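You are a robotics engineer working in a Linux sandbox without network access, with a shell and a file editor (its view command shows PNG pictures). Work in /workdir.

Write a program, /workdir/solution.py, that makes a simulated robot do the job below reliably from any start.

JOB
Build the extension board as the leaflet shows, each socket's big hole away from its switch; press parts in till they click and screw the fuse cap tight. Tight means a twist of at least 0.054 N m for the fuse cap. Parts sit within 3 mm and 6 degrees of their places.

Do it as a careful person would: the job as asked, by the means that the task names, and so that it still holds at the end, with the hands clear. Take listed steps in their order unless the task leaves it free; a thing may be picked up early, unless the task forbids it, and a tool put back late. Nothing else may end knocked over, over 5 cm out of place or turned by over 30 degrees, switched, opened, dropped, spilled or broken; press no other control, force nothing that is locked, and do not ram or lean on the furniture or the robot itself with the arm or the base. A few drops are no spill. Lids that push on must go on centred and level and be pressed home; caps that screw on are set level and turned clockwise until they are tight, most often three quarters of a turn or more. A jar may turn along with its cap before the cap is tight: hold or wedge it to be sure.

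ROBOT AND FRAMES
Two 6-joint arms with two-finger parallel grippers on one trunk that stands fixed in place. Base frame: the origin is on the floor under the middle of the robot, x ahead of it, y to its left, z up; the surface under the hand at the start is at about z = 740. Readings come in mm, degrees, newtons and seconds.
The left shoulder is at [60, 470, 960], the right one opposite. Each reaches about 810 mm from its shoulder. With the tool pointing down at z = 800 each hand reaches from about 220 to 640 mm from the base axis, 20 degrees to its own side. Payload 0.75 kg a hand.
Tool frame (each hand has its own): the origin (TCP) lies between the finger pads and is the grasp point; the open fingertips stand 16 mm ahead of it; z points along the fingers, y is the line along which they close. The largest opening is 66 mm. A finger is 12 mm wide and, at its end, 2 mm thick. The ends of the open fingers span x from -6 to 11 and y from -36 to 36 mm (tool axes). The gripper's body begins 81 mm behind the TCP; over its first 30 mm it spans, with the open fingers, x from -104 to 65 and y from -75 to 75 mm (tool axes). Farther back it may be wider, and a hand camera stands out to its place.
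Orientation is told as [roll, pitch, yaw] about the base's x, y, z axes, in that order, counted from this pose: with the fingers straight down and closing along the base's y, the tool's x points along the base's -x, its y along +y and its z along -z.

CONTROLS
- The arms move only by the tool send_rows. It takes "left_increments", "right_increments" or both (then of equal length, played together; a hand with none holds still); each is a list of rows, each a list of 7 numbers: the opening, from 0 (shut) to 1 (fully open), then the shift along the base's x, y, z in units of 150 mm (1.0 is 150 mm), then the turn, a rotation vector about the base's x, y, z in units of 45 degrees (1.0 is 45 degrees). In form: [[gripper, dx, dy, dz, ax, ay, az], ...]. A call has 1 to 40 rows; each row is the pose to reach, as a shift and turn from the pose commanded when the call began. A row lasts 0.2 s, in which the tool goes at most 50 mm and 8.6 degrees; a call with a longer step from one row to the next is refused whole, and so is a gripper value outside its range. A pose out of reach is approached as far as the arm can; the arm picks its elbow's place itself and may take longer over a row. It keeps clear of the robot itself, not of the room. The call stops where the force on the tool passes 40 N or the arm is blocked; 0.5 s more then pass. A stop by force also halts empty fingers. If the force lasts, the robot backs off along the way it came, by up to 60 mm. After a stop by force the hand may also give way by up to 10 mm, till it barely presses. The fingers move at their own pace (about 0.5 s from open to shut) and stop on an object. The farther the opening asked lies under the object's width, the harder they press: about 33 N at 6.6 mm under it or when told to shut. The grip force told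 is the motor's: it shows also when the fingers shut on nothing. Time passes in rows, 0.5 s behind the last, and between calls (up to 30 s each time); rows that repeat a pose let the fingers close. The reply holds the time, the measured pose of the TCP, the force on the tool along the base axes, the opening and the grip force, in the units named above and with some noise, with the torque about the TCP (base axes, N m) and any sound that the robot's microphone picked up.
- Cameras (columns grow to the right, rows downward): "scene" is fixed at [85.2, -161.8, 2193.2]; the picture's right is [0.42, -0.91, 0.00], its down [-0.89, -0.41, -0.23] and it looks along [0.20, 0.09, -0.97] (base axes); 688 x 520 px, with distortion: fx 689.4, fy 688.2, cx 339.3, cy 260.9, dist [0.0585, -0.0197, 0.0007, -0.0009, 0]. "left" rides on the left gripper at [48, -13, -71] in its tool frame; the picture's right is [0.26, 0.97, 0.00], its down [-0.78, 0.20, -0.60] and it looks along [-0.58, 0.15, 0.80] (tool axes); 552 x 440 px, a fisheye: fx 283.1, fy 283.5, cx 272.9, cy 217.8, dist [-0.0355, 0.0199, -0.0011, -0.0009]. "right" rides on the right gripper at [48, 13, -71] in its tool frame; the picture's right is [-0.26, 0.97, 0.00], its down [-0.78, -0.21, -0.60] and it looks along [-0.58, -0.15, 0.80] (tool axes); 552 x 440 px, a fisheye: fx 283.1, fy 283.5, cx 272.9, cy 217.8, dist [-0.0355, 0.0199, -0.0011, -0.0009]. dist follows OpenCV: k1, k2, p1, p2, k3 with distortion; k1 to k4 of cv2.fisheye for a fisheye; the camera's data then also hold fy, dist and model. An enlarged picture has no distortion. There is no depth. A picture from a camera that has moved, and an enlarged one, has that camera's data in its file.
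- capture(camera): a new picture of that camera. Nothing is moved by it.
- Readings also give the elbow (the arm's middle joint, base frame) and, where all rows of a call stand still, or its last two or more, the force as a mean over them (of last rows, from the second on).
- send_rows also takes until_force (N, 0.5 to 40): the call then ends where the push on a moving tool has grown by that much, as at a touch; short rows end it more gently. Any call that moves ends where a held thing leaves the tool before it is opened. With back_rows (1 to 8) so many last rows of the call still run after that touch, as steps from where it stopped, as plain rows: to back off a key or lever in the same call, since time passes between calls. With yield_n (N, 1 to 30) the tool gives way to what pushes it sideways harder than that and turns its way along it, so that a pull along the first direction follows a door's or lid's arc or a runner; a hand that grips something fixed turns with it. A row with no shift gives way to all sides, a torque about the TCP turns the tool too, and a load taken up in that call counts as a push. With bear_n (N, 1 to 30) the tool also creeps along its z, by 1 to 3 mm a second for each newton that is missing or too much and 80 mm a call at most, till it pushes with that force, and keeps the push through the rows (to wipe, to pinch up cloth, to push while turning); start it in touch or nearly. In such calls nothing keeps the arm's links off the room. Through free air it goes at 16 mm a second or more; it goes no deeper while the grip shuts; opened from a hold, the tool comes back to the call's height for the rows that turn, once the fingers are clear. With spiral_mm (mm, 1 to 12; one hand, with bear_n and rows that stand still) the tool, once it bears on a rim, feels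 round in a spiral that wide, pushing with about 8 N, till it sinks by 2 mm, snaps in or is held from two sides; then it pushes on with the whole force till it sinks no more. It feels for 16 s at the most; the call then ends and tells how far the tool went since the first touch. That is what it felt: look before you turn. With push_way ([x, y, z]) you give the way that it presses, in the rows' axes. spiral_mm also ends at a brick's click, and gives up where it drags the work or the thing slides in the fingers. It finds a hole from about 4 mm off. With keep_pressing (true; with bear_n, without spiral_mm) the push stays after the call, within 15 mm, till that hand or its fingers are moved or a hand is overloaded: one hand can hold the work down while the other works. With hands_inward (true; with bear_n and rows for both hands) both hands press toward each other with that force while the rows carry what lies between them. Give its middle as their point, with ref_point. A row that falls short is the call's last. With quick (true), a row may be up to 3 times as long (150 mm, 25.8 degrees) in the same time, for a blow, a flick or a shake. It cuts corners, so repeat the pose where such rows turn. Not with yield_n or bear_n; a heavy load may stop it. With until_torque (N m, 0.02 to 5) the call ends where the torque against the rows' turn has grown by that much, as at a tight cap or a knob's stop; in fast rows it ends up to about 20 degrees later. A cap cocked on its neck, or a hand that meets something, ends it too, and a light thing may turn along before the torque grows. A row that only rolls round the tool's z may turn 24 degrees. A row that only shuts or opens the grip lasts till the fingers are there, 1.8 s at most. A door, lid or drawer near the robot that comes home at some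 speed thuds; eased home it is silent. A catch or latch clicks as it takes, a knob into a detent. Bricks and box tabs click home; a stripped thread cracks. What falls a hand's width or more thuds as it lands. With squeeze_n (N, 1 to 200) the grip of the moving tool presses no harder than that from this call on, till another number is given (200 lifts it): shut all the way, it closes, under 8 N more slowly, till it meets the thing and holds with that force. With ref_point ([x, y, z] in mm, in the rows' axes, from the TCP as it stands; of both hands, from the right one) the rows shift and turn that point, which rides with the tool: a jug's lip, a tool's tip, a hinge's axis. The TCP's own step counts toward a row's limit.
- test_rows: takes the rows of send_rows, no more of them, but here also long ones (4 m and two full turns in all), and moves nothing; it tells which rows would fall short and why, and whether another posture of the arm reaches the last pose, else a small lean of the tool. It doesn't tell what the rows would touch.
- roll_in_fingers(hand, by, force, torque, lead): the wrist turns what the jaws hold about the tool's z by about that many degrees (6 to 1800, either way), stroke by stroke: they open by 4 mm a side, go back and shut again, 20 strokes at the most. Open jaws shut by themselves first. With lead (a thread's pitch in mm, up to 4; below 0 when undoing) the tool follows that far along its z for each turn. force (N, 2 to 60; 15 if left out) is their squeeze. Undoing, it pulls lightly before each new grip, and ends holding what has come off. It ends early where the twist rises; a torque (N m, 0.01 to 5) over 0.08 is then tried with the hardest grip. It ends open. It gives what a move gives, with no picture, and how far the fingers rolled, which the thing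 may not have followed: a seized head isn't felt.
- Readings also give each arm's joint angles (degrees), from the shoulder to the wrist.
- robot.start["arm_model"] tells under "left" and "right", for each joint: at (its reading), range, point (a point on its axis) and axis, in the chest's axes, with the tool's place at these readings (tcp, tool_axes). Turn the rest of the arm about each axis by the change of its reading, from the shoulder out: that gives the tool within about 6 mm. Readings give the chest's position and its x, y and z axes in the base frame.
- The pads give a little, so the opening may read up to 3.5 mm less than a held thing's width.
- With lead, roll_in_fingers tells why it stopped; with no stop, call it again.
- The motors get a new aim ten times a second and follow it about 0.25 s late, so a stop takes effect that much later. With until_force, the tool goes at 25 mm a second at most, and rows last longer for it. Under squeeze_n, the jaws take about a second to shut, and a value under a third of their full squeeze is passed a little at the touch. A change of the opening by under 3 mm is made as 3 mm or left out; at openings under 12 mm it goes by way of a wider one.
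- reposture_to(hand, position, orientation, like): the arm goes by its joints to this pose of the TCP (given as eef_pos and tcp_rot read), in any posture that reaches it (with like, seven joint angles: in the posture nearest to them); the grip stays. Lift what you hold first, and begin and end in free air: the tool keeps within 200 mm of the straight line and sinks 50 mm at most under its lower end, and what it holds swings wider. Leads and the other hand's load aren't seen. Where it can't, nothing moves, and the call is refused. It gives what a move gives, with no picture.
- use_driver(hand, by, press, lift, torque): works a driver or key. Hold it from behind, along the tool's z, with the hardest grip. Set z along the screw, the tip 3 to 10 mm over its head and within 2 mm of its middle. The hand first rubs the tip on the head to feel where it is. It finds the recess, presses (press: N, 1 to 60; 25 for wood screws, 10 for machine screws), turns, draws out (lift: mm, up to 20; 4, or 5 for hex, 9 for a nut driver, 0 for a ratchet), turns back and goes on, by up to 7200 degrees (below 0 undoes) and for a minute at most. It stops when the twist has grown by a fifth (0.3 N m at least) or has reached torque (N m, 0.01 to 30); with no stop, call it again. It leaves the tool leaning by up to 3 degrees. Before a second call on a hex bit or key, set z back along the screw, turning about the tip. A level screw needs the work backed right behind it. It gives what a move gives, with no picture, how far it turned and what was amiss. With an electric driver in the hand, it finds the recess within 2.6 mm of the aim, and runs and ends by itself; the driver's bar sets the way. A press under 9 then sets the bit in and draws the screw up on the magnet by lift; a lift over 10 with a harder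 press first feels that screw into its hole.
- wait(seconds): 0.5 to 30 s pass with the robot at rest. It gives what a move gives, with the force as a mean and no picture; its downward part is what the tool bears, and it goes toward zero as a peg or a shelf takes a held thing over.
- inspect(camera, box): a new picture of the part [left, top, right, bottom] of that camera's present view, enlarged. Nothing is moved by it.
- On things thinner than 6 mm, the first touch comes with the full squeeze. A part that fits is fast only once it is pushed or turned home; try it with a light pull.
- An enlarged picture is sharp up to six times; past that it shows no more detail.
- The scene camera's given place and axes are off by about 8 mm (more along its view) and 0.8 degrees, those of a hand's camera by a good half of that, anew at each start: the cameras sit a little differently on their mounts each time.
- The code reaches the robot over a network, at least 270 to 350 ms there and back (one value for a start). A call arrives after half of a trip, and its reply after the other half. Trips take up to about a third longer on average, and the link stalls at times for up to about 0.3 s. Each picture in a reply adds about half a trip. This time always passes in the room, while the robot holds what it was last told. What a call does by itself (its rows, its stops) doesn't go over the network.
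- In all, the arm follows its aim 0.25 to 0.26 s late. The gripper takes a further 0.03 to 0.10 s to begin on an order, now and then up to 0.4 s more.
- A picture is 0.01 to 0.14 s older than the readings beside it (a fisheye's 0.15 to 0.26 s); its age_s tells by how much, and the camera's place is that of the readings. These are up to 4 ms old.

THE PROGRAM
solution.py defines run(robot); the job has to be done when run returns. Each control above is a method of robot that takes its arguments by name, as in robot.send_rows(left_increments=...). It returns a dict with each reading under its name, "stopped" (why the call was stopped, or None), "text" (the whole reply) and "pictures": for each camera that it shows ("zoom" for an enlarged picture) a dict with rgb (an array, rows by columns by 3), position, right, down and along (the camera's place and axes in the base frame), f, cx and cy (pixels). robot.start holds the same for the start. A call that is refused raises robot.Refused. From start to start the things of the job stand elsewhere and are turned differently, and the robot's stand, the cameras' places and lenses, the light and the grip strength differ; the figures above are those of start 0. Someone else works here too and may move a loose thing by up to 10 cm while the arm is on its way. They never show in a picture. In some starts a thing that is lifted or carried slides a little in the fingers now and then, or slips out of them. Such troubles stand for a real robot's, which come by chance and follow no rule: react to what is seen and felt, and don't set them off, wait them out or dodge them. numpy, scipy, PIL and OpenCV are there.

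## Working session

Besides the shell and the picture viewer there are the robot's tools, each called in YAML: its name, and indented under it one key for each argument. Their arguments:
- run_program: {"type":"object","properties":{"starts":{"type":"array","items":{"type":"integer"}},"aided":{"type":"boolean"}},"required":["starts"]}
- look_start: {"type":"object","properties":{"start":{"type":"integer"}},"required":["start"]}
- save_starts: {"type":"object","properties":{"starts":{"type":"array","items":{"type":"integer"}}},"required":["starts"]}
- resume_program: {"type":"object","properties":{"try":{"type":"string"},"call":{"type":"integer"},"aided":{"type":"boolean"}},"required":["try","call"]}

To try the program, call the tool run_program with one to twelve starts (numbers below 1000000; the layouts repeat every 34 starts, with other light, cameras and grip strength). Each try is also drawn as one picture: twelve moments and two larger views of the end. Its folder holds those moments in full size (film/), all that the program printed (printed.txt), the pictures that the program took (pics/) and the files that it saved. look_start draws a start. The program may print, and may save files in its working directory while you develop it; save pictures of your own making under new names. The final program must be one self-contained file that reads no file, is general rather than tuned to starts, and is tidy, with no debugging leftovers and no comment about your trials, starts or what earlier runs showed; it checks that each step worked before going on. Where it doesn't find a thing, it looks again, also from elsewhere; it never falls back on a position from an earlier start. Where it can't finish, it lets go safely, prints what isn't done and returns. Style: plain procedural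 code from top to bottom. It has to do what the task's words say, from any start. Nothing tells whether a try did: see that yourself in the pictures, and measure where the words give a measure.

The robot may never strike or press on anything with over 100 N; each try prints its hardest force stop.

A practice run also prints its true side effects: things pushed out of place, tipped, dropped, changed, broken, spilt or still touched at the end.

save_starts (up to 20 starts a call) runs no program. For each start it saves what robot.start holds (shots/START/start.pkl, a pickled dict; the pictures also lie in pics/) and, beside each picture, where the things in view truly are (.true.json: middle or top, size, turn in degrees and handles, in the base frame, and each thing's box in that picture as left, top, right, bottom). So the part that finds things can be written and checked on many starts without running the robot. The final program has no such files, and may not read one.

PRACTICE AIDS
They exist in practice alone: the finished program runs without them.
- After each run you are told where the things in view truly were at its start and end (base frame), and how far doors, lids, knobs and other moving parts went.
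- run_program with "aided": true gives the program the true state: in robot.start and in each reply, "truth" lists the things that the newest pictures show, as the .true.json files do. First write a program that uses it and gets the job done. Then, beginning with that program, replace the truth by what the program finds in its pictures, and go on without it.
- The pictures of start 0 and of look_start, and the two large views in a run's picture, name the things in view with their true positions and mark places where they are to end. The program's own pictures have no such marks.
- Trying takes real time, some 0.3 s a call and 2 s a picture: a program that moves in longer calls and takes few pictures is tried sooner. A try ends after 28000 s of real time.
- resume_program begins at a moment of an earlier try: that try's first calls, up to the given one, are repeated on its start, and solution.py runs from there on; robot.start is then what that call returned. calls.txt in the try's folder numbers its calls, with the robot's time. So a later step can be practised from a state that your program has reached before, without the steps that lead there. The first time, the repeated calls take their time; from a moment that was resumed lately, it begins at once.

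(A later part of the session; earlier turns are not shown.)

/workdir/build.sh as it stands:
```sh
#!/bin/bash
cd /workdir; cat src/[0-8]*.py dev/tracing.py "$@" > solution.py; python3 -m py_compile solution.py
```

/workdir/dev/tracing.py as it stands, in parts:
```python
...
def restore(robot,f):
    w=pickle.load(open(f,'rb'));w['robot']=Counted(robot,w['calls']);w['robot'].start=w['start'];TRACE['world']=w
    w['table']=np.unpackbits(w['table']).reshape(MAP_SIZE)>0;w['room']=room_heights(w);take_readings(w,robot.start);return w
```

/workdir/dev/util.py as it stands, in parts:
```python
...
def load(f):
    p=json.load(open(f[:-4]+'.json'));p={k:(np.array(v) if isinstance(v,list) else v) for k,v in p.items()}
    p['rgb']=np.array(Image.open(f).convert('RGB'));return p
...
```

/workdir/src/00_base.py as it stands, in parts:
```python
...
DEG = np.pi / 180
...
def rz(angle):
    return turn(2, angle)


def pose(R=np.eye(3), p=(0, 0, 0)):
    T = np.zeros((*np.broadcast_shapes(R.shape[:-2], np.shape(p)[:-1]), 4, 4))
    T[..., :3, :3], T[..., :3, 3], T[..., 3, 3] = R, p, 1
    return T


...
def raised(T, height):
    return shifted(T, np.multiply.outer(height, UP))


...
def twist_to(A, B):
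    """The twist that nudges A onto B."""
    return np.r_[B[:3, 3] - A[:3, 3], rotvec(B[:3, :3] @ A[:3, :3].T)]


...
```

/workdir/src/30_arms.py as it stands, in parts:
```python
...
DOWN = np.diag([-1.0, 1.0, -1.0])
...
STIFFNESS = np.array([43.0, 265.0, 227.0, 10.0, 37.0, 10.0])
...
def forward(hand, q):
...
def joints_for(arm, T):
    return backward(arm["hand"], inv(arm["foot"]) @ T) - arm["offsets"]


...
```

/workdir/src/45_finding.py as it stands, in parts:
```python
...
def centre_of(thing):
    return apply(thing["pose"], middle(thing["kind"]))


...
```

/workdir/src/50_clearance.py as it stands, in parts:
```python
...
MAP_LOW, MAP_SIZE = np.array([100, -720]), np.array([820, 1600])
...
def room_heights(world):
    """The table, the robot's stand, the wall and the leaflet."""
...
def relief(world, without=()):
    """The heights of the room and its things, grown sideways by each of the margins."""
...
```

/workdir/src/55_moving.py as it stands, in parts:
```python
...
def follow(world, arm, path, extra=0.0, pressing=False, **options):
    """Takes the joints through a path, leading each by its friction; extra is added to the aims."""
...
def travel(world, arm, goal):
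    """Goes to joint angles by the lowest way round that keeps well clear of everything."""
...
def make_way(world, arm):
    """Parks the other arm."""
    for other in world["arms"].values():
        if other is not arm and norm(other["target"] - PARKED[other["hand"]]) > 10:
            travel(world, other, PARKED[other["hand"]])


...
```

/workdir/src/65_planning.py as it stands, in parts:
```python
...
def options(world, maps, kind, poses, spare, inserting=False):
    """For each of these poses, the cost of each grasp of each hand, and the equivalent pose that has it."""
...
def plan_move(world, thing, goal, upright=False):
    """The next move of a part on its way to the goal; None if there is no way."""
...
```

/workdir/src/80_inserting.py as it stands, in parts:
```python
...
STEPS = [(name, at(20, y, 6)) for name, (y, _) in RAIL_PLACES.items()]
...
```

```bash
cd /workdir && cat runs/028_start0/printed.txt
```

```text
J5 0
[[ 0.29  0.29  0.25  0.25  0.31  0.28  0.29  0.33  0.34  0.26  0.29  0.32  0.36  0.29  0.38  0.36]
 [-0.34 -0.09  0.01  0.04  0.32  0.34  0.3   0.23  0.19  0.29  0.2   0.12  0.    0.13 -0.02  0.01]
 [-0.13 -0.19 -0.24 -0.25  0.12  0.21  0.25  0.28  0.31  0.61  0.67  0.72  0.8   0.64  0.8   0.78]
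 [-0.18 -0.17 -0.05 -0.07 -0.09 -0.01 -0.01 -0.01 -0.   -0.1  -0.11 -0.11 -0.11 -0.1  -0.1  -0.09]]
J5 1.5
[[ 0.33  0.4   0.28  0.39  0.32  0.35  0.4   0.41  0.38  0.34  0.4   0.41  0.38  0.42  0.45  0.35]
 [ 0.05 -0.09  0.2  -0.06  0.11  0.06 -0.1  -0.11 -0.06  0.01 -0.12 -0.17 -0.11 -0.1  -0.13  0.08]
 [ 0.19  0.23  0.04  0.31  0.33  0.27  0.75  0.64  0.73  0.5   0.78  0.89  0.76  0.72  0.97  0.76]
 [ 0.39  0.61  0.31  0.37  0.37  0.46  0.45  0.51  0.49  0.38  0.34  0.45  0.47  0.36  0.5   0.76]]
J2 0
[[ 0.07  0.05  0.02  0.08  0.08  0.09  0.12  0.13  0.15  0.15  0.27  0.36  0.38  0.42  0.37  0.58]
 [-0.15 -0.05  0.1   0.03  0.04  0.06  0.04  0.06  0.06  0.12  0.15  0.06  0.03 -0.04  0.06 -0.14]
 [-0.08 -0.16 -0.28 -0.17 -0.19 -0.22 -0.22 -0.25 -0.29 -0.35  0.12  0.22  0.22  0.25  0.11  0.19]
 [ 0.55  0.55  0.56  0.56  0.56  0.56  0.57  0.57  0.53  0.53  0.57  0.54  0.6   0.6   0.61  0.62]]
J2 1.5
[[ 0.23  0.17  0.25  0.25  0.2   0.35  0.35  0.67  0.65  0.64  0.68  0.69  0.65  0.73  0.84  0.85]
 [-0.24 -0.07 -0.21 -0.16 -0.05 -0.35 -0.18 -0.62 -0.37 -0.44 -0.5  -0.21 -0.18 -0.33 -0.5  -0.49]
 [ 0.35 -0.16 -0.01 -0.07 -0.13 -0.12  0.05  0.08  0.03  0.23  0.01 -0.27  0.04  0.14  0.37 -0.03]
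 [ 0.66  0.49  0.58  0.64  0.63  0.43  0.27  0.49  0.36  0.77  0.51  0.57  0.29  0.47  0.38  1.02]]
J3 0
[[ 0.46  0.51  0.48  0.5   0.46  0.46  0.55  0.57  0.54  0.51  0.52  0.62  0.59  0.57  0.54  0.53]
 [-0.16 -0.01  0.08  0.53  0.65  0.66  0.5   0.72  0.8   0.84  0.8   0.66  0.73  0.81  1.44  1.48]
 [ 0.03  0.04 -0.02 -0.19 -0.27 -0.26 -0.1  -0.13 -0.17 -0.06 -0.03  0.11  0.06  0.   -0.39 -0.41]
 [ 0.32  0.3   0.31  0.34  0.35  0.32  0.32  0.29  0.29  0.31  0.3   0.3   0.3   0.3   0.34  0.29]]
J3 1.5
[[ 0.54  0.51  0.5   0.45  0.51  0.49  0.51  0.53  0.45  0.5   0.52  0.52  0.46  0.48  0.48  0.51]
 [ 0.35  0.45  0.7   0.74  0.66  0.7   0.91  0.85  1.11  1.    1.1   1.25  1.44  1.41  1.4   1.36]
 [-0.18  0.03 -0.07  0.14 -0.06  0.12  0.02  0.04 -0.03  0.14 -0.2  -0.25 -0.08 -0.05 -0.05 -0.14]
 [ 0.5   0.32  0.63  0.47  0.42  0.39  0.47  0.37  0.48  0.57  0.4   0.43  0.29  0.47  0.38  0.38]]
```

```bash
cd /workdir && cat > dev/e22.py <<'EOF'
def run(robot):
    world=restore(robot,'/workdir/runs/013_start0/ck_cal.pkl')
    arm=world['arms']['left'];make_way(world,arm)
    T=pose(rz(-40)@DOWN,(430,40,880));q0=joints_for(arm,T)
    travel(world,arm,q0);log=[]
    def rec(name):
        r=world['robot'].last
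        log.append(dict(name=name,a=arm['aim'].copy(),q=arm['joints'].copy(),qr=r['left_joint angles'],f=r['left_wrist_force'],m=r['left_moment'],text=r['text'],el=r['left_elbow']))
    Z=np.zeros(6);E=np.eye(6)
    for k in range(6): follow(world,arm,[q0]*4);rec('still')
    for k in range(12): follow(world,arm,[q0]*5,extra=np.array([E[5]*1.5,Z,Z,Z,Z]));rec('J6 dither')
    for k in range(12): follow(world,arm,[q0]*5,extra=np.array([E[5]*6,Z,Z,Z,Z]));rec('J6 big')
    for k in range(12): follow(world,arm,[q0]*5,extra=np.array([E[0]*.12,Z,Z,Z,Z]));rec('J1 dither')
    for k in range(24): follow(world,arm,[arm['target']+E[4]*.05]*4);rec('J5 ramp')
    for k in range(24): follow(world,arm,[arm['target']+E[0]*.02]*4);rec('J1 ramp')
    for k in range(16): follow(world,arm,[arm['target']+E[5]*.06]*4);rec('J6 ramp')
    pickle.dump(log,open('log.pkl','wb'))
EOF
./build.sh dev/ins.py dev/e22.py; cat > dev/an4.py <<'EOF'
exec(open('/workdir/dev/vutil.py').read())
L=pickle.load(open(sys.argv[1],'rb'));print(L[3]['text'])
a0,q0=L[0]['a'],L[0]['q'];last=None
for l in L:
    q=l['q'];T=forward('left',q)
    J=np.array([twist_to(T,forward('left',q+e*.01))/.01 for e in np.eye(6)])  # per deg
    tau=(J[:,:3]@np.array(l['f'])/1000/DEG+J[:,3:]@np.array(l['m']))
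    inf=q-tau/STIFFNESS/DEG
    if last!=l['name']: print(l['name'])
    last=l['name'];print('aim',(l['a']-a0),' q',q-q0,' inferred-aim',inf-l['a'])
EOF
```

```text
(no output)
```

resume_program:
  try: "013_start0"
  call: 62

```text
start 0: the program ran to its end; ended at 393 s after 108 calls; force stops 0; side effects: none; picture: runs/029_start0/film.png
truly, at the start (base frame, mm): board shell middle [438.0, 24.0, 757.0], turned -91.0 degrees; earth rail middle [377.0, 322.0, 748.0], turned -67.0 degrees; neutral rail middle [305.0, 364.0, 748.0], turned 87.0 degrees; live rail middle [247.0, 272.0, 748.0], turned 89.0 degrees; surge guard middle [242.0, -253.0, 748.0], turned 26.0 degrees; grid frame middle [564.0, 444.0, 746.0], turned -69.0 degrees; socket module middle [594.0, 174.0, 754.0], turned 115.0 degrees; switch module middle [458.0, -195.0, 751.0], turned 3.0 degrees; socket module middle [311.0, 103.0, 754.0], turned -75.0 degrees; switch module middle [285.0, -402.0, 751.0], turned 12.0 degrees; socket module middle [333.0, 35.0, 754.0], turned 176.0 degrees; switch module middle [342.0, -306.0, 751.0], turned 134.0 degrees; socket module middle [325.0, -158.0, 754.0], turned 103.0 degrees; switch module middle [387.0, -382.0, 751.0], turned -23.0 degrees; charging module middle [303.0, -91.0, 751.0], turned -168.0 degrees; pilot lamp middle [556.0, 267.0, 747.0], turned 33.0 degrees
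truly, at the end (base frame, mm): board shell middle [438.0, 24.0, 757.0], turned -91.0 degrees; earth rail middle [377.0, 322.0, 748.0], turned -67.0 degrees; neutral rail middle [305.0, 364.0, 748.0], turned 87.0 degrees; live rail middle [247.0, 272.0, 748.0], turned 89.0 degrees; cartridge fuse middle [596.0, -76.0, 760.0], turned -77.0 degrees; surge guard middle [242.0, -253.0, 748.0], turned 26.0 degrees; grid frame middle [564.0, 444.0, 746.0], turned -69.0 degrees; socket module middle [594.0, 174.0, 754.0], turned 115.0 degrees; switch module middle [458.0, -195.0, 751.0], turned 3.0 degrees; socket module middle [311.0, 103.0, 754.0], turned -75.0 degrees; switch module middle [285.0, -402.0, 751.0], turned 12.0 degrees; socket module middle [333.0, 35.0, 754.0], turned 176.0 degrees; switch module middle [342.0, -306.0, 751.0], turned 134.0 degrees; socket module middle [325.0, -158.0, 754.0], turned 103.0 degrees; switch module middle [387.0, -382.0, 751.0], turned -23.0 degrees; charging module middle [303.0, -91.0, 751.0], turned -168.0 degrees
```

```bash
cd /workdir && python3 dev/an4.py runs/029_start0/log.pkl | sed 's/  */ /g'
```

```text
time_s: 223.9
left_eef_pos: [424.0, 51.3, 881.4]
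left_tcp_rot: [-5.7, -1.5, -36.1]
left_wrist_force: [-4.4, 5.2, 0.0]
left_mean force: [-4.48, 4.64, -0.17]
left_moment: [0.03, -0.04, 0.0]
left_opening: 66.1
left_gripper_force: 0.0
left_joint angles: [47.1, 43.9, 0.0, 56.7, 5.4, 77.0, 9.8]
left_elbow: [231.2, 286.0, 1135.2]
right_eef_pos: [29.1, -235.0, 1010.3]
right_tcp_rot: [0.1, -0.1, 97.0]
right_wrist_force: [-1.0, 2.9, 0.2]
right_mean force: [-0.19, 2.81, 0.45]
right_moment: [-0.02, -0.03, -0.02]
right_opening: 66.1
right_gripper_force: 0.0
right_joint angles: [97.4, -22.4, 0.0, 122.0, 0.1, 80.3, 0.3]
right_elbow: [68.2, -528.8, 1260.1]
left joints allow a turn about the tool's z of: [180.0, -160.0]
chest position: [0.1, 0.0, 960.0]
chest axes: [[1.0, 0.0, 0.0], [0.0, 1.0, 0.0], [0.0, 0.0, 1.0]]
still
aim [0. 0. 0. 0. 0. 0.] q [0. 0. 0. 0. 0. 0.] inferred-aim [ 0.81 0.47 0.18 0.7 -2.92 0.18]
aim [0. 0. 0. 0. 0. 0.] q [-0.01 0.05 -0.11 0. 0.06 -0.01] inferred-aim [-0.12 0.46 0.1 -0.96 -2.45 0.04]
aim [0. 0. 0. 0. 0. 0.] q [ 0. 0.1 -0.21 0. 0.11 -0.01] inferred-aim [ 0.91 0.59 0.14 1.05 -1.9 0.24]
aim [0. 0. 0. 0. 0. 0.] q [-0. 0.05 -0.13 0.02 -0.02 -0.01] inferred-aim [-0.08 0.48 0.18 -0.76 -2.15 0.25]
aim [0. 0. 0. 0. 0. 0.] q [-0. 0.09 -0.19 0.02 0.01 -0.01] inferred-aim [-0.14 0.6 0.28 -0.43 -1.38 0.24]
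aim [0. 0. 0. 0. 0. 0.] q [-0. 0.12 -0.26 0.02 0.04 -0.01] inferred-aim [ 0.44 0.7 0.21 0.36 -1.63 0.18]
J6 dither
aim [0. 0. 0. 0. 0. 0.] q [-0.02 0.17 -0.35 0.22 0.19 -0.28] inferred-aim [ 0.66 0.5 -0.21 0.98 -2.42 0.04]
aim [0. 0. 0. 0. 0. 0.] q [ 0. 0.18 -0.36 0.01 0.11 0.19] inferred-aim [ 0.52 0.62 0.01 0.14 -1.6 0.33]
aim [0. 0. 0. 0. 0. 0.] q [-0.05 0.18 -0.33 0.23 0.08 -0.11] inferred-aim [-0.45 0.73 0.31 -0.2 -0.49 0.18]
aim [0. 0. 0. 0. 0. 0.] q [-0.01 0.25 -0.28 0.09 0.13 -0.15] inferred-aim [ 0.07 0.75 0.21 -0.24 -1.2 -0.04]
aim [0. 0. 0. 0. 0. 0.] q [-0.02 0.23 -0.22 0.23 -0.09 -0.26] inferred-aim [ 0.03 0.73 0.35 0.34 -0.81 0.09]
aim [0. 0. 0. 0. 0. 0.] q [-0.01 0.2 0.07 0.06 -0.04 0.08] inferred-aim [ 0.31 0.56 0.43 -0.2 -1.49 0.19]
aim [0. 0. 0. 0. 0. 0.] q [-0.04 0.25 -0.04 0.1 -0.19 -0.04] inferred-aim [0.2 0.89 0.89 0.83 0.45 0.37]
aim [0. 0. 0. 0. 0. 0.] q [-0.04 0.25 -0.03 0.19 -0.11 -0.27] inferred-aim [-0.74 0.74 0.47 -0.77 -1.23 0.24]
aim [0. 0. 0. 0. 0. 0.] q [-0.04 0.26 -0.33 0.07 0.27 -0.18] inferred-aim [ 0.76 0.58 -0.19 0.99 -2.32 0.11]
aim [0. 0. 0. 0. 0. 0.] q [ 0.01 0.2 -0.23 0.1 0.05 0.09] inferred-aim [ 0.2 0.7 0.27 0.24 -1.1 0.36]
aim [0. 0. 0. 0. 0. 0.] q [-0.03 0.27 -0.11 0.06 0.05 -0.05] inferred-aim [ 0.18 0.63 0.13 -0.62 -2.06 -0.08]
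aim [0. 0. 0. 0. 0. 0.] q [ 0.01 0.28 -0.17 0. -0.12 -0.08] inferred-aim [-0.3 0.91 0.77 -0.24 0.57 -0.01]
J6 big
aim [0. 0. 0. 0. 0. 0.] q [-0.01 0.32 -0.21 -0.02 -0.02 -0.1 ] inferred-aim [-0.28 0.85 0.6 -0.47 0.37 0.04]
aim [0. 0. 0. 0. 0. 0.] q [ 0.01 0.33 -0.2 -0.02 -0.04 -0.09] inferred-aim [-0.1 0.97 0.67 0.15 0.31 0.32]
aim [0. 0. 0. 0. 0. 0.] q [-0.01 0.32 -0.17 0.09 -0.05 -0.22] inferred-aim [-0.03 0.83 0.52 -0.25 -0.17 -0.24]
aim [0. 0. 0. 0. 0. 0.] q [-0.02 0.3 -0.16 0.07 0.06 -0.14] inferred-aim [0.64 1. 0.8 1.46 0.65 0.11]
aim [0. 0. 0. 0. 0. 0.] q [ 0.01 0.26 -0.06 0.06 0.02 -0.01] inferred-aim [-0.24 1. 0.93 -0.14 0.61 0.11]
aim [0. 0. 0. 0. 0. 0.] q [-0.02 0.29 -0.16 0.1 -0.12 -0.03] inferred-aim [-0.29 1.05 0.88 0. 0.75 0.19]
aim [0. 0. 0. 0. 0. 0.] q [-0.02 0.3 -0.17 0.07 0.08 -0.14] inferred-aim [-0.08 0.89 0.6 -0.2 0.11 0.1 ]
aim [0. 0. 0. 0. 0. 0.] q [-0.01 0.3 -0.18 0.1 -0.12 -0.12] inferred-aim [-0.01 1.03 0.83 0.4 0.6 0.13]
aim [0. 0. 0. 0. 0. 0.] q [-0.02 0.27 -0.08 0.07 0.02 -0.13] inferred-aim [ 0.74 0.51 0.13 0.36 -1.88 0.01]
aim [0. 0. 0. 0. 0. 0.] q [ 0. 0.32 -0.12 0. -0.21 -0.18] inferred-aim [-0.37 0.94 0.79 -0.08 0.49 0.42]
aim [0. 0. 0. 0. 0. 0.] q [-0.01 0.34 -0.16 0.01 -0.28 0.01] inferred-aim [0.2 1.02 0.81 0.79 0.43 0.28]
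aim [0. 0. 0. 0. 0. 0.] q [ 0.01 0.37 -0.34 -0.05 0.26 -0. ] inferred-aim [-0.07 0.78 -0.07 -0.8 -1.89 0.18]
J1 dither
aim [0. 0. 0. 0. 0. 0.] q [ 0.02 0.42 -0.45 -0.05 0.33 0. ] inferred-aim [-0.17 0.87 0.04 -0.94 -0.8 0.03]
aim [0. 0. 0. 0. 0. 0.] q [ 0.02 0.36 -0.36 -0.04 0.2 0. ] inferred-aim [-0.09 0.75 0.03 -0.81 -1.25 0.1 ]
aim [0. 0. 0. 0. 0. 0.] q [ 0.02 0.38 -0.4 -0.04 0.21 0.01] inferred-aim [ 0.06 0.87 0.08 -0.22 -1.11 0.33]
aim [0. 0. 0. 0. 0. 0.] q [ 0.02 0.42 -0.46 -0.03 0.25 0.01] inferred-aim [ 0.53 0.9 0.09 0.5 -0.66 0.24]
aim [0. 0. 0. 0. 0. 0.] q [ 0.02 0.38 -0.32 -0.04 0.14 0.01] inferred-aim [-0.41 0.87 0.29 -0.93 -0.42 0.21]
aim [0. 0. 0. 0. 0. 0.] q [ 0.02 0.38 -0.32 -0.04 0.14 0.01] inferred-aim [-0.21 0.92 0.3 -0.67 -0.6 0.34]
aim [0. 0. 0. 0. 0. 0.] q [ 0.02 0.4 -0.35 -0.04 0.15 0.02] inferred-aim [ 0.39 0.92 0.24 0.24 -0.62 0.07]
aim [0. 0. 0. 0. 0. 0.] q [ 0.02 0.42 -0.39 -0.04 0.17 0.01] inferred-aim [-0.16 1.02 0.47 -0.38 0.59 0.18]
aim [0. 0. 0. 0. 0. 0.] q [ 0.02 0.41 -0.33 -0.04 0.12 0.02] inferred-aim [-0.16 1.03 0.56 -0.16 0.66 0.34]
aim [0. 0. 0. 0. 0. 0.] q [ 0.02 0.37 -0.24 -0.03 0.06 -0.08] inferred-aim [-0.18 1.07 0.76 -0.26 0.92 0.12]
aim [0. 0. 0. 0. 0. 0.] q [ 0.02 0.38 -0.22 -0.04 0.03 -0.08] inferred-aim [-0.06 0.89 0.63 -0.42 0.65 0.19]
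aim [0. 0. 0. 0. 0. 0.] q [ 0.03 0.36 -0.18 -0.04 0.01 -0.07] inferred-aim [-0.35 0.82 0.28 -1.15 -1.2 0.19]
J5 ramp
aim [0. 0. 0. 0. 0.15 0. ] q [ 0.02 0.37 -0.23 -0.03 0.04 -0.08] inferred-aim [-0.51 1.01 0.66 -0.74 0.38 0. ]
aim [0. 0. 0. 0. 0.31 0. ] q [ 0.04 0.45 -0.35 -0.05 0.19 -0.07] inferred-aim [ 0.28 1.11 0.6 0.25 0.59 -0.08]
aim [0. 0. 0. 0. 0.46 0. ] q [ 0.06 0.44 -0.41 0.03 0.38 -0.09] inferred-aim [-0.22 1.11 0.56 0.03 0.83 0.07]
aim [0. 0. 0. 0. 0.62 0. ] q [ 0.06 0.38 -0.24 0.03 0.27 -0.08] inferred-aim [-0.52 1.03 0.88 -0.4 1.4 0.22]
aim [0. 0. 0. 0. 0.67 0. ] q [ 0.05 0.42 -0.29 0.01 0.37 -0.08] inferred-aim [0.47 1.18 0.9 1.41 1.49 0.24]
aim [0. 0. 0. 0. 0.72 0. ] q [ 0.04 0.41 0.01 0.07 0.29 -0.11] inferred-aim [0.29 1.23 1.31 1.13 1.65 0.14]
aim [0. 0. 0. 0. 0.77 0. ] q [ 0.01 0.37 0.07 0.19 0.79 -0.21] inferred-aim [-0.01 0.6 0.32 -0.44 -1.57 -0.07]
aim [0. 0. 0. 0. 0.82 0. ] q [-0.01 0.33 0.09 0.2 0.73 -0.12] inferred-aim [ 0.33 0.75 0.45 0.4 -1.76 0.06]
aim [0. 0. 0. 0. 0.87 0. ] q [-0. 0.36 0. 0.2 0.79 -0.12] inferred-aim [-0.37 0.72 0.39 -0.43 -1.49 0.2 ]
aim [0. 0. 0. 0. 0.92 0. ] q [-0.01 0.41 -0.1 0.21 0.84 -0.13] inferred-aim [ 0.38 0.92 0.55 0.84 -0.47 0.02]
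aim [0. 0. 0. 0. 0.97 0. ] q [-0.01 0.44 -0.18 0.21 0.88 -0.14] inferred-aim [ 0.3 0.93 0.47 0.87 -0.44 0.09]
aim [0. 0. 0. 0. 1.02 0. ] q [-0.02 0.35 -0.03 0.22 0.72 -0.13] inferred-aim [ 0.69 0.84 0.64 1.33 -0.57 0.13]
aim [0. 0. 0. 0. 1.07 0. ] q [-0.02 0.35 -0.04 0.22 0.74 -0.13] inferred-aim [ 0.03 0.81 0.62 0.36 -0.52 0.23]
aim [0. 0. 0. 0. 1.12 0. ] q [-0.02 0.35 -0.03 0.22 0.72 -0.13] inferred-aim [-0.63 1.03 1.16 0.05 1.62 0.36]
aim [0. 0. 0. 0. 1.17 0. ] q [-0.02 0.43 -0.15 0.21 0.87 -0.14] inferred-aim [0.07 1.12 0.96 0.98 1.14 0.14]
aim [0. 0. 0. 0. 1.22 0. ] q [-0.02 0.33 -0.13 0.1 1.53 -0.18] inferred-aim [ 0.4 0.74 0.09 -0.1 -2.1 0.03]
aim [0. 0. 0. 0. 1.27 0. ] q [ 0.01 0.29 -0.1 0.02 1.43 -0.13] inferred-aim [ 0.82 0.57 0.13 0.5 -1.74 0.02]
aim [0. 0. 0. 0. 1.32 0. ] q [ 0.02 0.31 -0.19 0.02 1.49 -0.13] inferred-aim [-0.26 0.7 0.17 -1.15 -1.4 0. ]
aim [0. 0. 0. 0. 1.37 0. ] q [ 0. 0.34 -0.28 0.02 1.55 -0.15] inferred-aim [ 0.52 0.79 0.12 0.08 -1.4 0.3 ]
aim [0. 0. 0. 0. 1.42 0. ] q [ 0. 0.37 -0.35 0.02 1.6 -0.16] inferred-aim [-0.04 0.79 0.04 -0.48 -1.3 0.01]
aim [0. 0. 0. 0. 1.47 0. ] q [ 0. 0.41 -0.43 0.02 1.65 -0.16] inferred-aim [ 0.99 0.84 0.12 1.14 -0.57 0.1 ]
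aim [0. 0. 0. 0. 1.52 0. ] q [ 0. 0.41 -0.42 0.02 1.63 -0.16] inferred-aim [-0.67 1.09 0.61 -0.94 1.17 -0.1 ]
aim [0. 0. 0. 0. 1.57 0. ] q [ 0. 0.38 -0.33 0.02 1.57 -0.15] inferred-aim [0.14 1. 0.58 0.3 0.66 0.05]
aim [0. 0. 0. 0. 1.62 0. ] q [ 0.01 0.37 -0.29 0.02 1.54 -0.14] inferred-aim [0.3 1.03 0.69 0.69 0.77 0.17]
J1 ramp
aim [0.02 0. 0. 0. 1.62 0. ] q [ 0. 0.36 -0.25 0.02 1.51 -0.15] inferred-aim [ 0.16 1.01 0.73 0.42 0.71 -0. ]
aim [0.04 0. 0. 0. 1.62 0. ] q [ 0.01 0.34 -0.2 0.02 1.48 -0.14] inferred-aim [-0.37 0.93 0.7 -0.47 0.5 0.12]
aim [0.06 0. 0. 0. 1.62 0. ] q [ 0.02 0.29 -0.13 0.09 1.64 -0.56] inferred-aim [ 0.02 0.92 0.68 0.24 0.01 -0.46]
aim [0.08 0. 0. 0. 1.62 0. ] q [ 0.02 0.29 -0.13 0.09 1.64 -0.56] inferred-aim [ 0.01 0.91 0.7 0.02 0.17 -0.39]
aim [0.1 0. 0. 0. 1.62 0. ] q [ 0.03 0.35 -0.22 0.09 1.67 -0.55] inferred-aim [-0.19 0.83 0.47 -0.15 -0.11 -0.23]
aim [0.12 0. 0. 0. 1.62 0. ] q [ 0.03 0.37 -0.25 0.09 1.69 -0.54] inferred-aim [-0.09 0.99 0.51 0.2 -0.21 -0.19]
aim [0.14 0. 0. 0. 1.62 0. ] q [ 0.03 0.29 -0.08 0.11 1.5 -0.54] inferred-aim [ 0.07 0.84 0.65 0.62 -0.31 -0.16]
aim [0.16 0. 0. 0. 1.62 0. ] q [ 0.03 0.32 -0.15 0.11 1.53 -0.54] inferred-aim [-0.36 0.98 0.64 -0.07 -0.32 -0.34]
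aim [0.18 0. 0. 0. 1.62 0. ] q [ 0.03 0.32 -0.16 0.11 1.54 -0.54] inferred-aim [ 0.11 0.71 0.26 0.12 -1.36 -0.31]
aim [0.2 0. 0. 0. 1.62 0. ] q [ 0.06 0.42 -0.38 0.11 1.67 -0.52] inferred-aim [ 0.29 0.8 0.06 0.46 -1.05 -0.25]
aim [0.22 0. 0. 0. 1.62 0. ] q [ 0.05 0.43 -0.42 0.11 1.7 -0.53] inferred-aim [ 0.48 0.82 0.05 0.95 -0.9 -0.17]
aim [0.24 0. 0. 0. 1.62 0. ] q [ 0.06 0.44 -0.47 0.11 1.73 -0.53] inferred-aim [-0.11 0.84 -0.03 0.01 -1.07 -0.45]
aim [0.26 0. 0. 0. 1.62 0. ] q [ 0.07 0.47 -0.52 0.11 1.76 -0.42] inferred-aim [-0.25 1.13 0.39 -0.01 0.57 -0.33]
aim [0.28 0. 0. 0. 1.62 0. ] q [ 0.07 0.47 -0.5 0.11 1.75 -0.42] inferred-aim [-0.33 1.03 0.33 0.05 0.49 -0.04]
aim [0.3 0. 0. 0. 1.62 0. ] q [ 0.07 0.46 -0.46 0.11 1.72 -0.41] inferred-aim [ 0.01 1.1 0.4 0.63 0.35 -0.33]
aim [0.32 0. 0. 0. 1.62 0. ] q [ 0.08 0.44 -0.41 0.11 1.68 -0.4 ] inferred-aim [-0.15 0.97 0.35 0.7 0.24 -0.05]
aim [0.34 0. 0. 0. 1.62 0. ] q [ 0.08 0.44 -0.4 0.11 1.67 -0.5 ] inferred-aim [-0.96 1.1 0.48 -0.55 0.38 -0.18]
aim [0.36 0. 0. 0. 1.62 0. ] q [ 0.09 0.42 -0.36 0.11 1.65 -0.49] inferred-aim [-0.42 0.86 0.36 -0.15 0.26 -0.27]
aim [0.38 0. 0. 0. 1.62 0. ] q [ 0.12 0.43 -0.36 0.11 1.65 -0.36] inferred-aim [-0.35 0.99 0.43 -0.24 0.2 0.07]
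aim [0.4 0. 0. 0. 1.62 0. ] q [ 0.13 0.45 -0.39 0.11 1.66 -0.35] inferred-aim [ 0.03 1.14 0.48 0.45 0.16 -0.27]
aim [0.42 0. 0. 0. 1.62 0. ] q [ 0.13 0.45 -0.32 0.11 1.59 -0.34] inferred-aim [-0.05 0.98 0.34 0.5 -0.47 0.05]
aim [0.44 0. 0. 0. 1.62 0. ] q [ 0.13 0.44 -0.33 0.11 1.61 -0.34] inferred-aim [ 0.18 0.89 0.32 0.72 -0.18 -0.09]
aim [0.46 0. 0. 0. 1.62 0. ] q [ 0.14 0.42 -0.27 0.12 1.47 -0.42] inferred-aim [-0.57 1.07 0.71 -0.19 0.74 -0.48]
aim [0.48 0. 0. 0. 1.62 0. ] q [ 0.15 0.41 -0.23 0.12 1.44 -0.41] inferred-aim [-0.24 1.06 0.75 0.71 0.66 -0.14]
J6 ramp
aim [0.48 0. 0. 0. 1.62 0.12] q [ 0.16 0.39 -0.18 0.12 1.41 -0.4 ] inferred-aim [-0.41 1.03 0.74 0.01 0.44 -0.2 ]
aim [0.48 0. 0. 0. 1.62 0.24] q [ 0.17 0.39 -0.18 0.12 1.41 -0.39] inferred-aim [-0.19 1.05 0.76 0.41 0.46 -0.55]
aim [0.48 0. 0. 0. 1.62 0.36] q [ 0.17 0.43 -0.24 0.12 1.42 -0.39] inferred-aim [-0.7 0.98 0.7 -0.15 0.82 -0.29]
aim [0.48 0. 0. 0. 1.62 0.44] q [ 0.18 0.43 -0.18 0.12 1.38 -0.38] inferred-aim [-0.94 1.13 0.85 -0.4 0.74 -0.36]
aim [0.48 0. 0. 0. 1.62 0.5 ] q [ 0.19 0.37 -0.08 0.12 1.33 -0.37] inferred-aim [-0.45 0.95 0.84 0.06 0.5 -0.6 ]
aim [0.48 0. 0. 0. 1.62 0.56] q [ 0.19 0.35 -0.05 0.12 1.31 -0.36] inferred-aim [-1.06 0.99 0.91 -0.68 0.48 -0.64]
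aim [0.48 0. 0. 0. 1.62 0.62] q [ 0.2 0.34 -0. 0.12 1.28 -0.35] inferred-aim [-0.9 0.95 0.93 -0.62 0.45 -0.66]
aim [0.48 0. 0. 0. 1.62 0.68] q [ 0.21 0.35 -0.03 0.11 1.33 0.06] inferred-aim [-0.26 0.83 0.8 0.18 0.4 -0.28]
aim [0.48 0. 0. 0. 1.62 0.74] q [ 0.21 0.35 -0.03 0.11 1.33 0.06] inferred-aim [-0.39 0.95 0.85 0.13 0.3 -0.32]
aim [0.48 0. 0. 0. 1.62 0.8 ] q [0.22 0.33 0.01 0.11 1.32 0.07] inferred-aim [-0.44 0.96 0.92 0.07 0.33 -0.44]
aim [0.48 0. 0. 0. 1.62 0.86] q [0.22 0.31 0.04 0.11 1.3 0.08] inferred-aim [-0.15 0.95 0.95 0.57 0.3 -0.57]
aim [0.48 0. 0. 0. 1.62 0.92] q [0.22 0.31 0.04 0.11 1.3 0.08] inferred-aim [ 0.24 0.77 0.78 0.98 -0.02 -0.52]
aim [0.48 0. 0. 0. 1.62 0.98] q [ 0.23 0.33 -0. 0.11 1.33 0.08] inferred-aim [-0.06 0.91 0.82 0.65 0.02 -0.62]
aim [0.48 0. 0. 0. 1.62 1.04] q [ 0.24 0.34 -0.04 0.11 1.36 0.09] inferred-aim [-0.1 0.83 0.49 0.23 -1.3 -0.67]
aim [0.48 0. 0. 0. 1.62 1.1 ] q [0.23 0.3 0.02 0.13 1.27 0.48] inferred-aim [-0.39 0.98 1.06 0.32 0.72 -0.38]
aim [0.48 0. 0. 0. 1.62 1.16] q [ 0.25 0.35 -0.07 0.11 1.41 0.49] inferred-aim [ 0.18 0.73 0.32 0.21 -1.52 -0.42]
```

```bash
cd /workdir && cat >> dev/vutil.py <<'EOF'
def load_world(f):
    w=pickle.load(open(f,'rb'));w['table']=np.unpackbits(w['table']).reshape(MAP_SIZE)>0;w['room']=room_heights(w);return w
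EOF
cat > dev/t11.py <<'EOF'
exec(open('/workdir/dev/vutil.py').read())
w=load_world('/workdir/runs/026_start0/ck_done4.pkl')
for t in w['things']: print(t['kind'],t['state'],centre_of(t),t['pose'][:3,2],round(t.get('merit',0),2))
for kind,place in STEPS[5:]:
    for thing in [t for t in w['things'] if t['kind']==kind][:1]:
        maps=relief(w,[thing]);goal=w['board']['pose']@place
        if kind=='cover': goal=raised(goal,9)
        (s,),_=options(w,maps,kind,[thing['pose']],5);(e,),_=options(w,maps,kind,[goal],2.5,True)
        t=time.time();m=plan_move(w,thing,goal)
        print(kind,np.isfinite(s).sum(),np.isfinite(e).sum(),m and (m['arm']['hand'],m['final'],round(m['cost'],1)),round(time.time()-t,1))
EOF
python3 dev/t11.py
```

```text
shell loose [427.25  10.56 757.94] [-0.01  0.    1.  ] 1.1
cover loose [ 646.16 -257.02  745.  ] [0. 0. 1.] 1.41
block loose [587.15 -32.54 748.  ] [0. 0. 1.] 1.21
live rail seated [399.25  -7.99 754.72] [-0.01  0.    1.  ] 1.26
neutral rail seated [426.21  -9.42 754.98] [-0.01  0.    1.  ] 1.33
earth rail seated [453.18 -10.85 755.24] [-0.01  0.    1.  ] 1.33
socket loose [593.83 159.76 754.05] [0. 0. 1.] 1.37
socket loose [314.93  86.41 754.05] [0. 0. 1.] 1.28
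socket loose [ 333.   -172.28  754.05] [0. 0. 1.] 1.27
socket loose [338.1   18.92 754.05] [0. 0. 1.] 1.19
surge guard seated [432.99 118.4  754.75] [-0.01  0.    1.  ] 1.4
lamp loose [554.54 249.53 747.04] [ 0.57 -0.82  0.  ] 1.39
switch loose [ 352.4  -318.71  750.73] [ 0.7  -0.7   0.12] 1.39
holder loose [ 414.78 -310.69  750.13] [-0.81  0.59  0.03] 1.38
switch loose [ 464.52 -207.17  750.73] [-0.99 -0.04  0.12] 1.35
switch loose [ 397.73 -392.96  750.73] [-0.92  0.37  0.12] 1.34
switch loose [ 296.81 -414.82  750.73] [-0.97 -0.22  0.12] 1.28
cap loose [ 471.53 -368.25  751.65] [0. 0. 1.] 1.27
charger loose [379.27  35.14 750.68] [ 0.99 -0.11  0.12] 1.06
frame seated [427.05  10.61 778.44] [-0.01  0.    1.  ] 1.36
charger 0 88 None 0.7
socket 34 65 ('left', True, np.float64(0.5)) 0.0
socket 34 73 ('left', True, np.float64(3.1)) 0.0
socket 34 80 ('left', False, np.float64(4.5)) 0.4
socket 34 71 ('left', False, np.float64(4.4)) 0.4
switch 80 114 ('right', True, np.float64(5.0)) 0.0
switch 80 164 ('right', True, np.float64(5.2)) 0.0
switch 80 176 ('right', True, np.float64(4.3)) 0.0
switch 80 152 ('right', True, np.float64(4.1)) 0.0
holder 27 62 ('right', False, np.float64(7.5)) 0.1
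lamp 20 74 ('left', False, np.float64(7.3)) 0.1
cover 16 132 ('right', True, np.float64(2.0)) 0.0
```

```bash
cd /workdir && ls && ls src dev && wc -l src/*.py && cat build.sh
```

```text
__pycache__
build.sh
dev
mont.py
pics
runs
shots
solution.py
src
src_old
start0
v
dev:
a1.pkl
a1.py
a2.py
a3.py
a4.py
a5.py
a6.py
a7.py
a8.py
a9.py
an1.py
an2.py
an3.py
an4.py
b1.py
b2.py
b3.py
bundle.py
bundle2.py
e1.py
e10.py
e11.py
e12.py
e13.py
e14.py
e15.py
e16.py
e17.py
e18.py
e19.py
e2.py
e20.py
e21.py
e22.py
e3.py
e4.py
e5.py
e6.py
e7.py
e8.py
e9.py
g1.py
g2.py
g3.py
handeye.pkl
ins.py
kin0.py
r1.py
t1.py
t10.py
t11.py
t2.py
t3.py
t4.py
t5.py
t6.py
t7.py
t8.py
t9.py
tilt.py
tracing.py
util.py
v1.py
vutil.py
world0.pkl
world1.pkl
world11.pkl
world14.pkl
world17.pkl
world24.pkl
world25.pkl
world31.pkl
world32.pkl
world4.pkl
world8.pkl
world9.pkl

src:
00_base.py
10_shapes.py
15_parts.py
20_vision.py
30_arms.py
40_looking.py
45_finding.py
50_clearance.py
55_moving.py
60_calibrating.py
65_planning.py
70_surveying.py
75_handling.py
80_inserting.py
  123 src/00_base.py
   86 src/10_shapes.py
   96 src/15_parts.py
  243 src/20_vision.py
  135 src/30_arms.py
  107 src/40_looking.py
  207 src/45_finding.py
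   94 src/50_clearance.py
  133 src/55_moving.py
   70 src/60_calibrating.py
  139 src/65_planning.py
   37 src/70_surveying.py
  114 src/75_handling.py
  164 src/80_inserting.py
 1748 total
#!/bin/bash
cd /workdir; cat src/[0-8]*.py dev/tracing.py "$@" > solution.py; python3 -m py_compile solution.py
```

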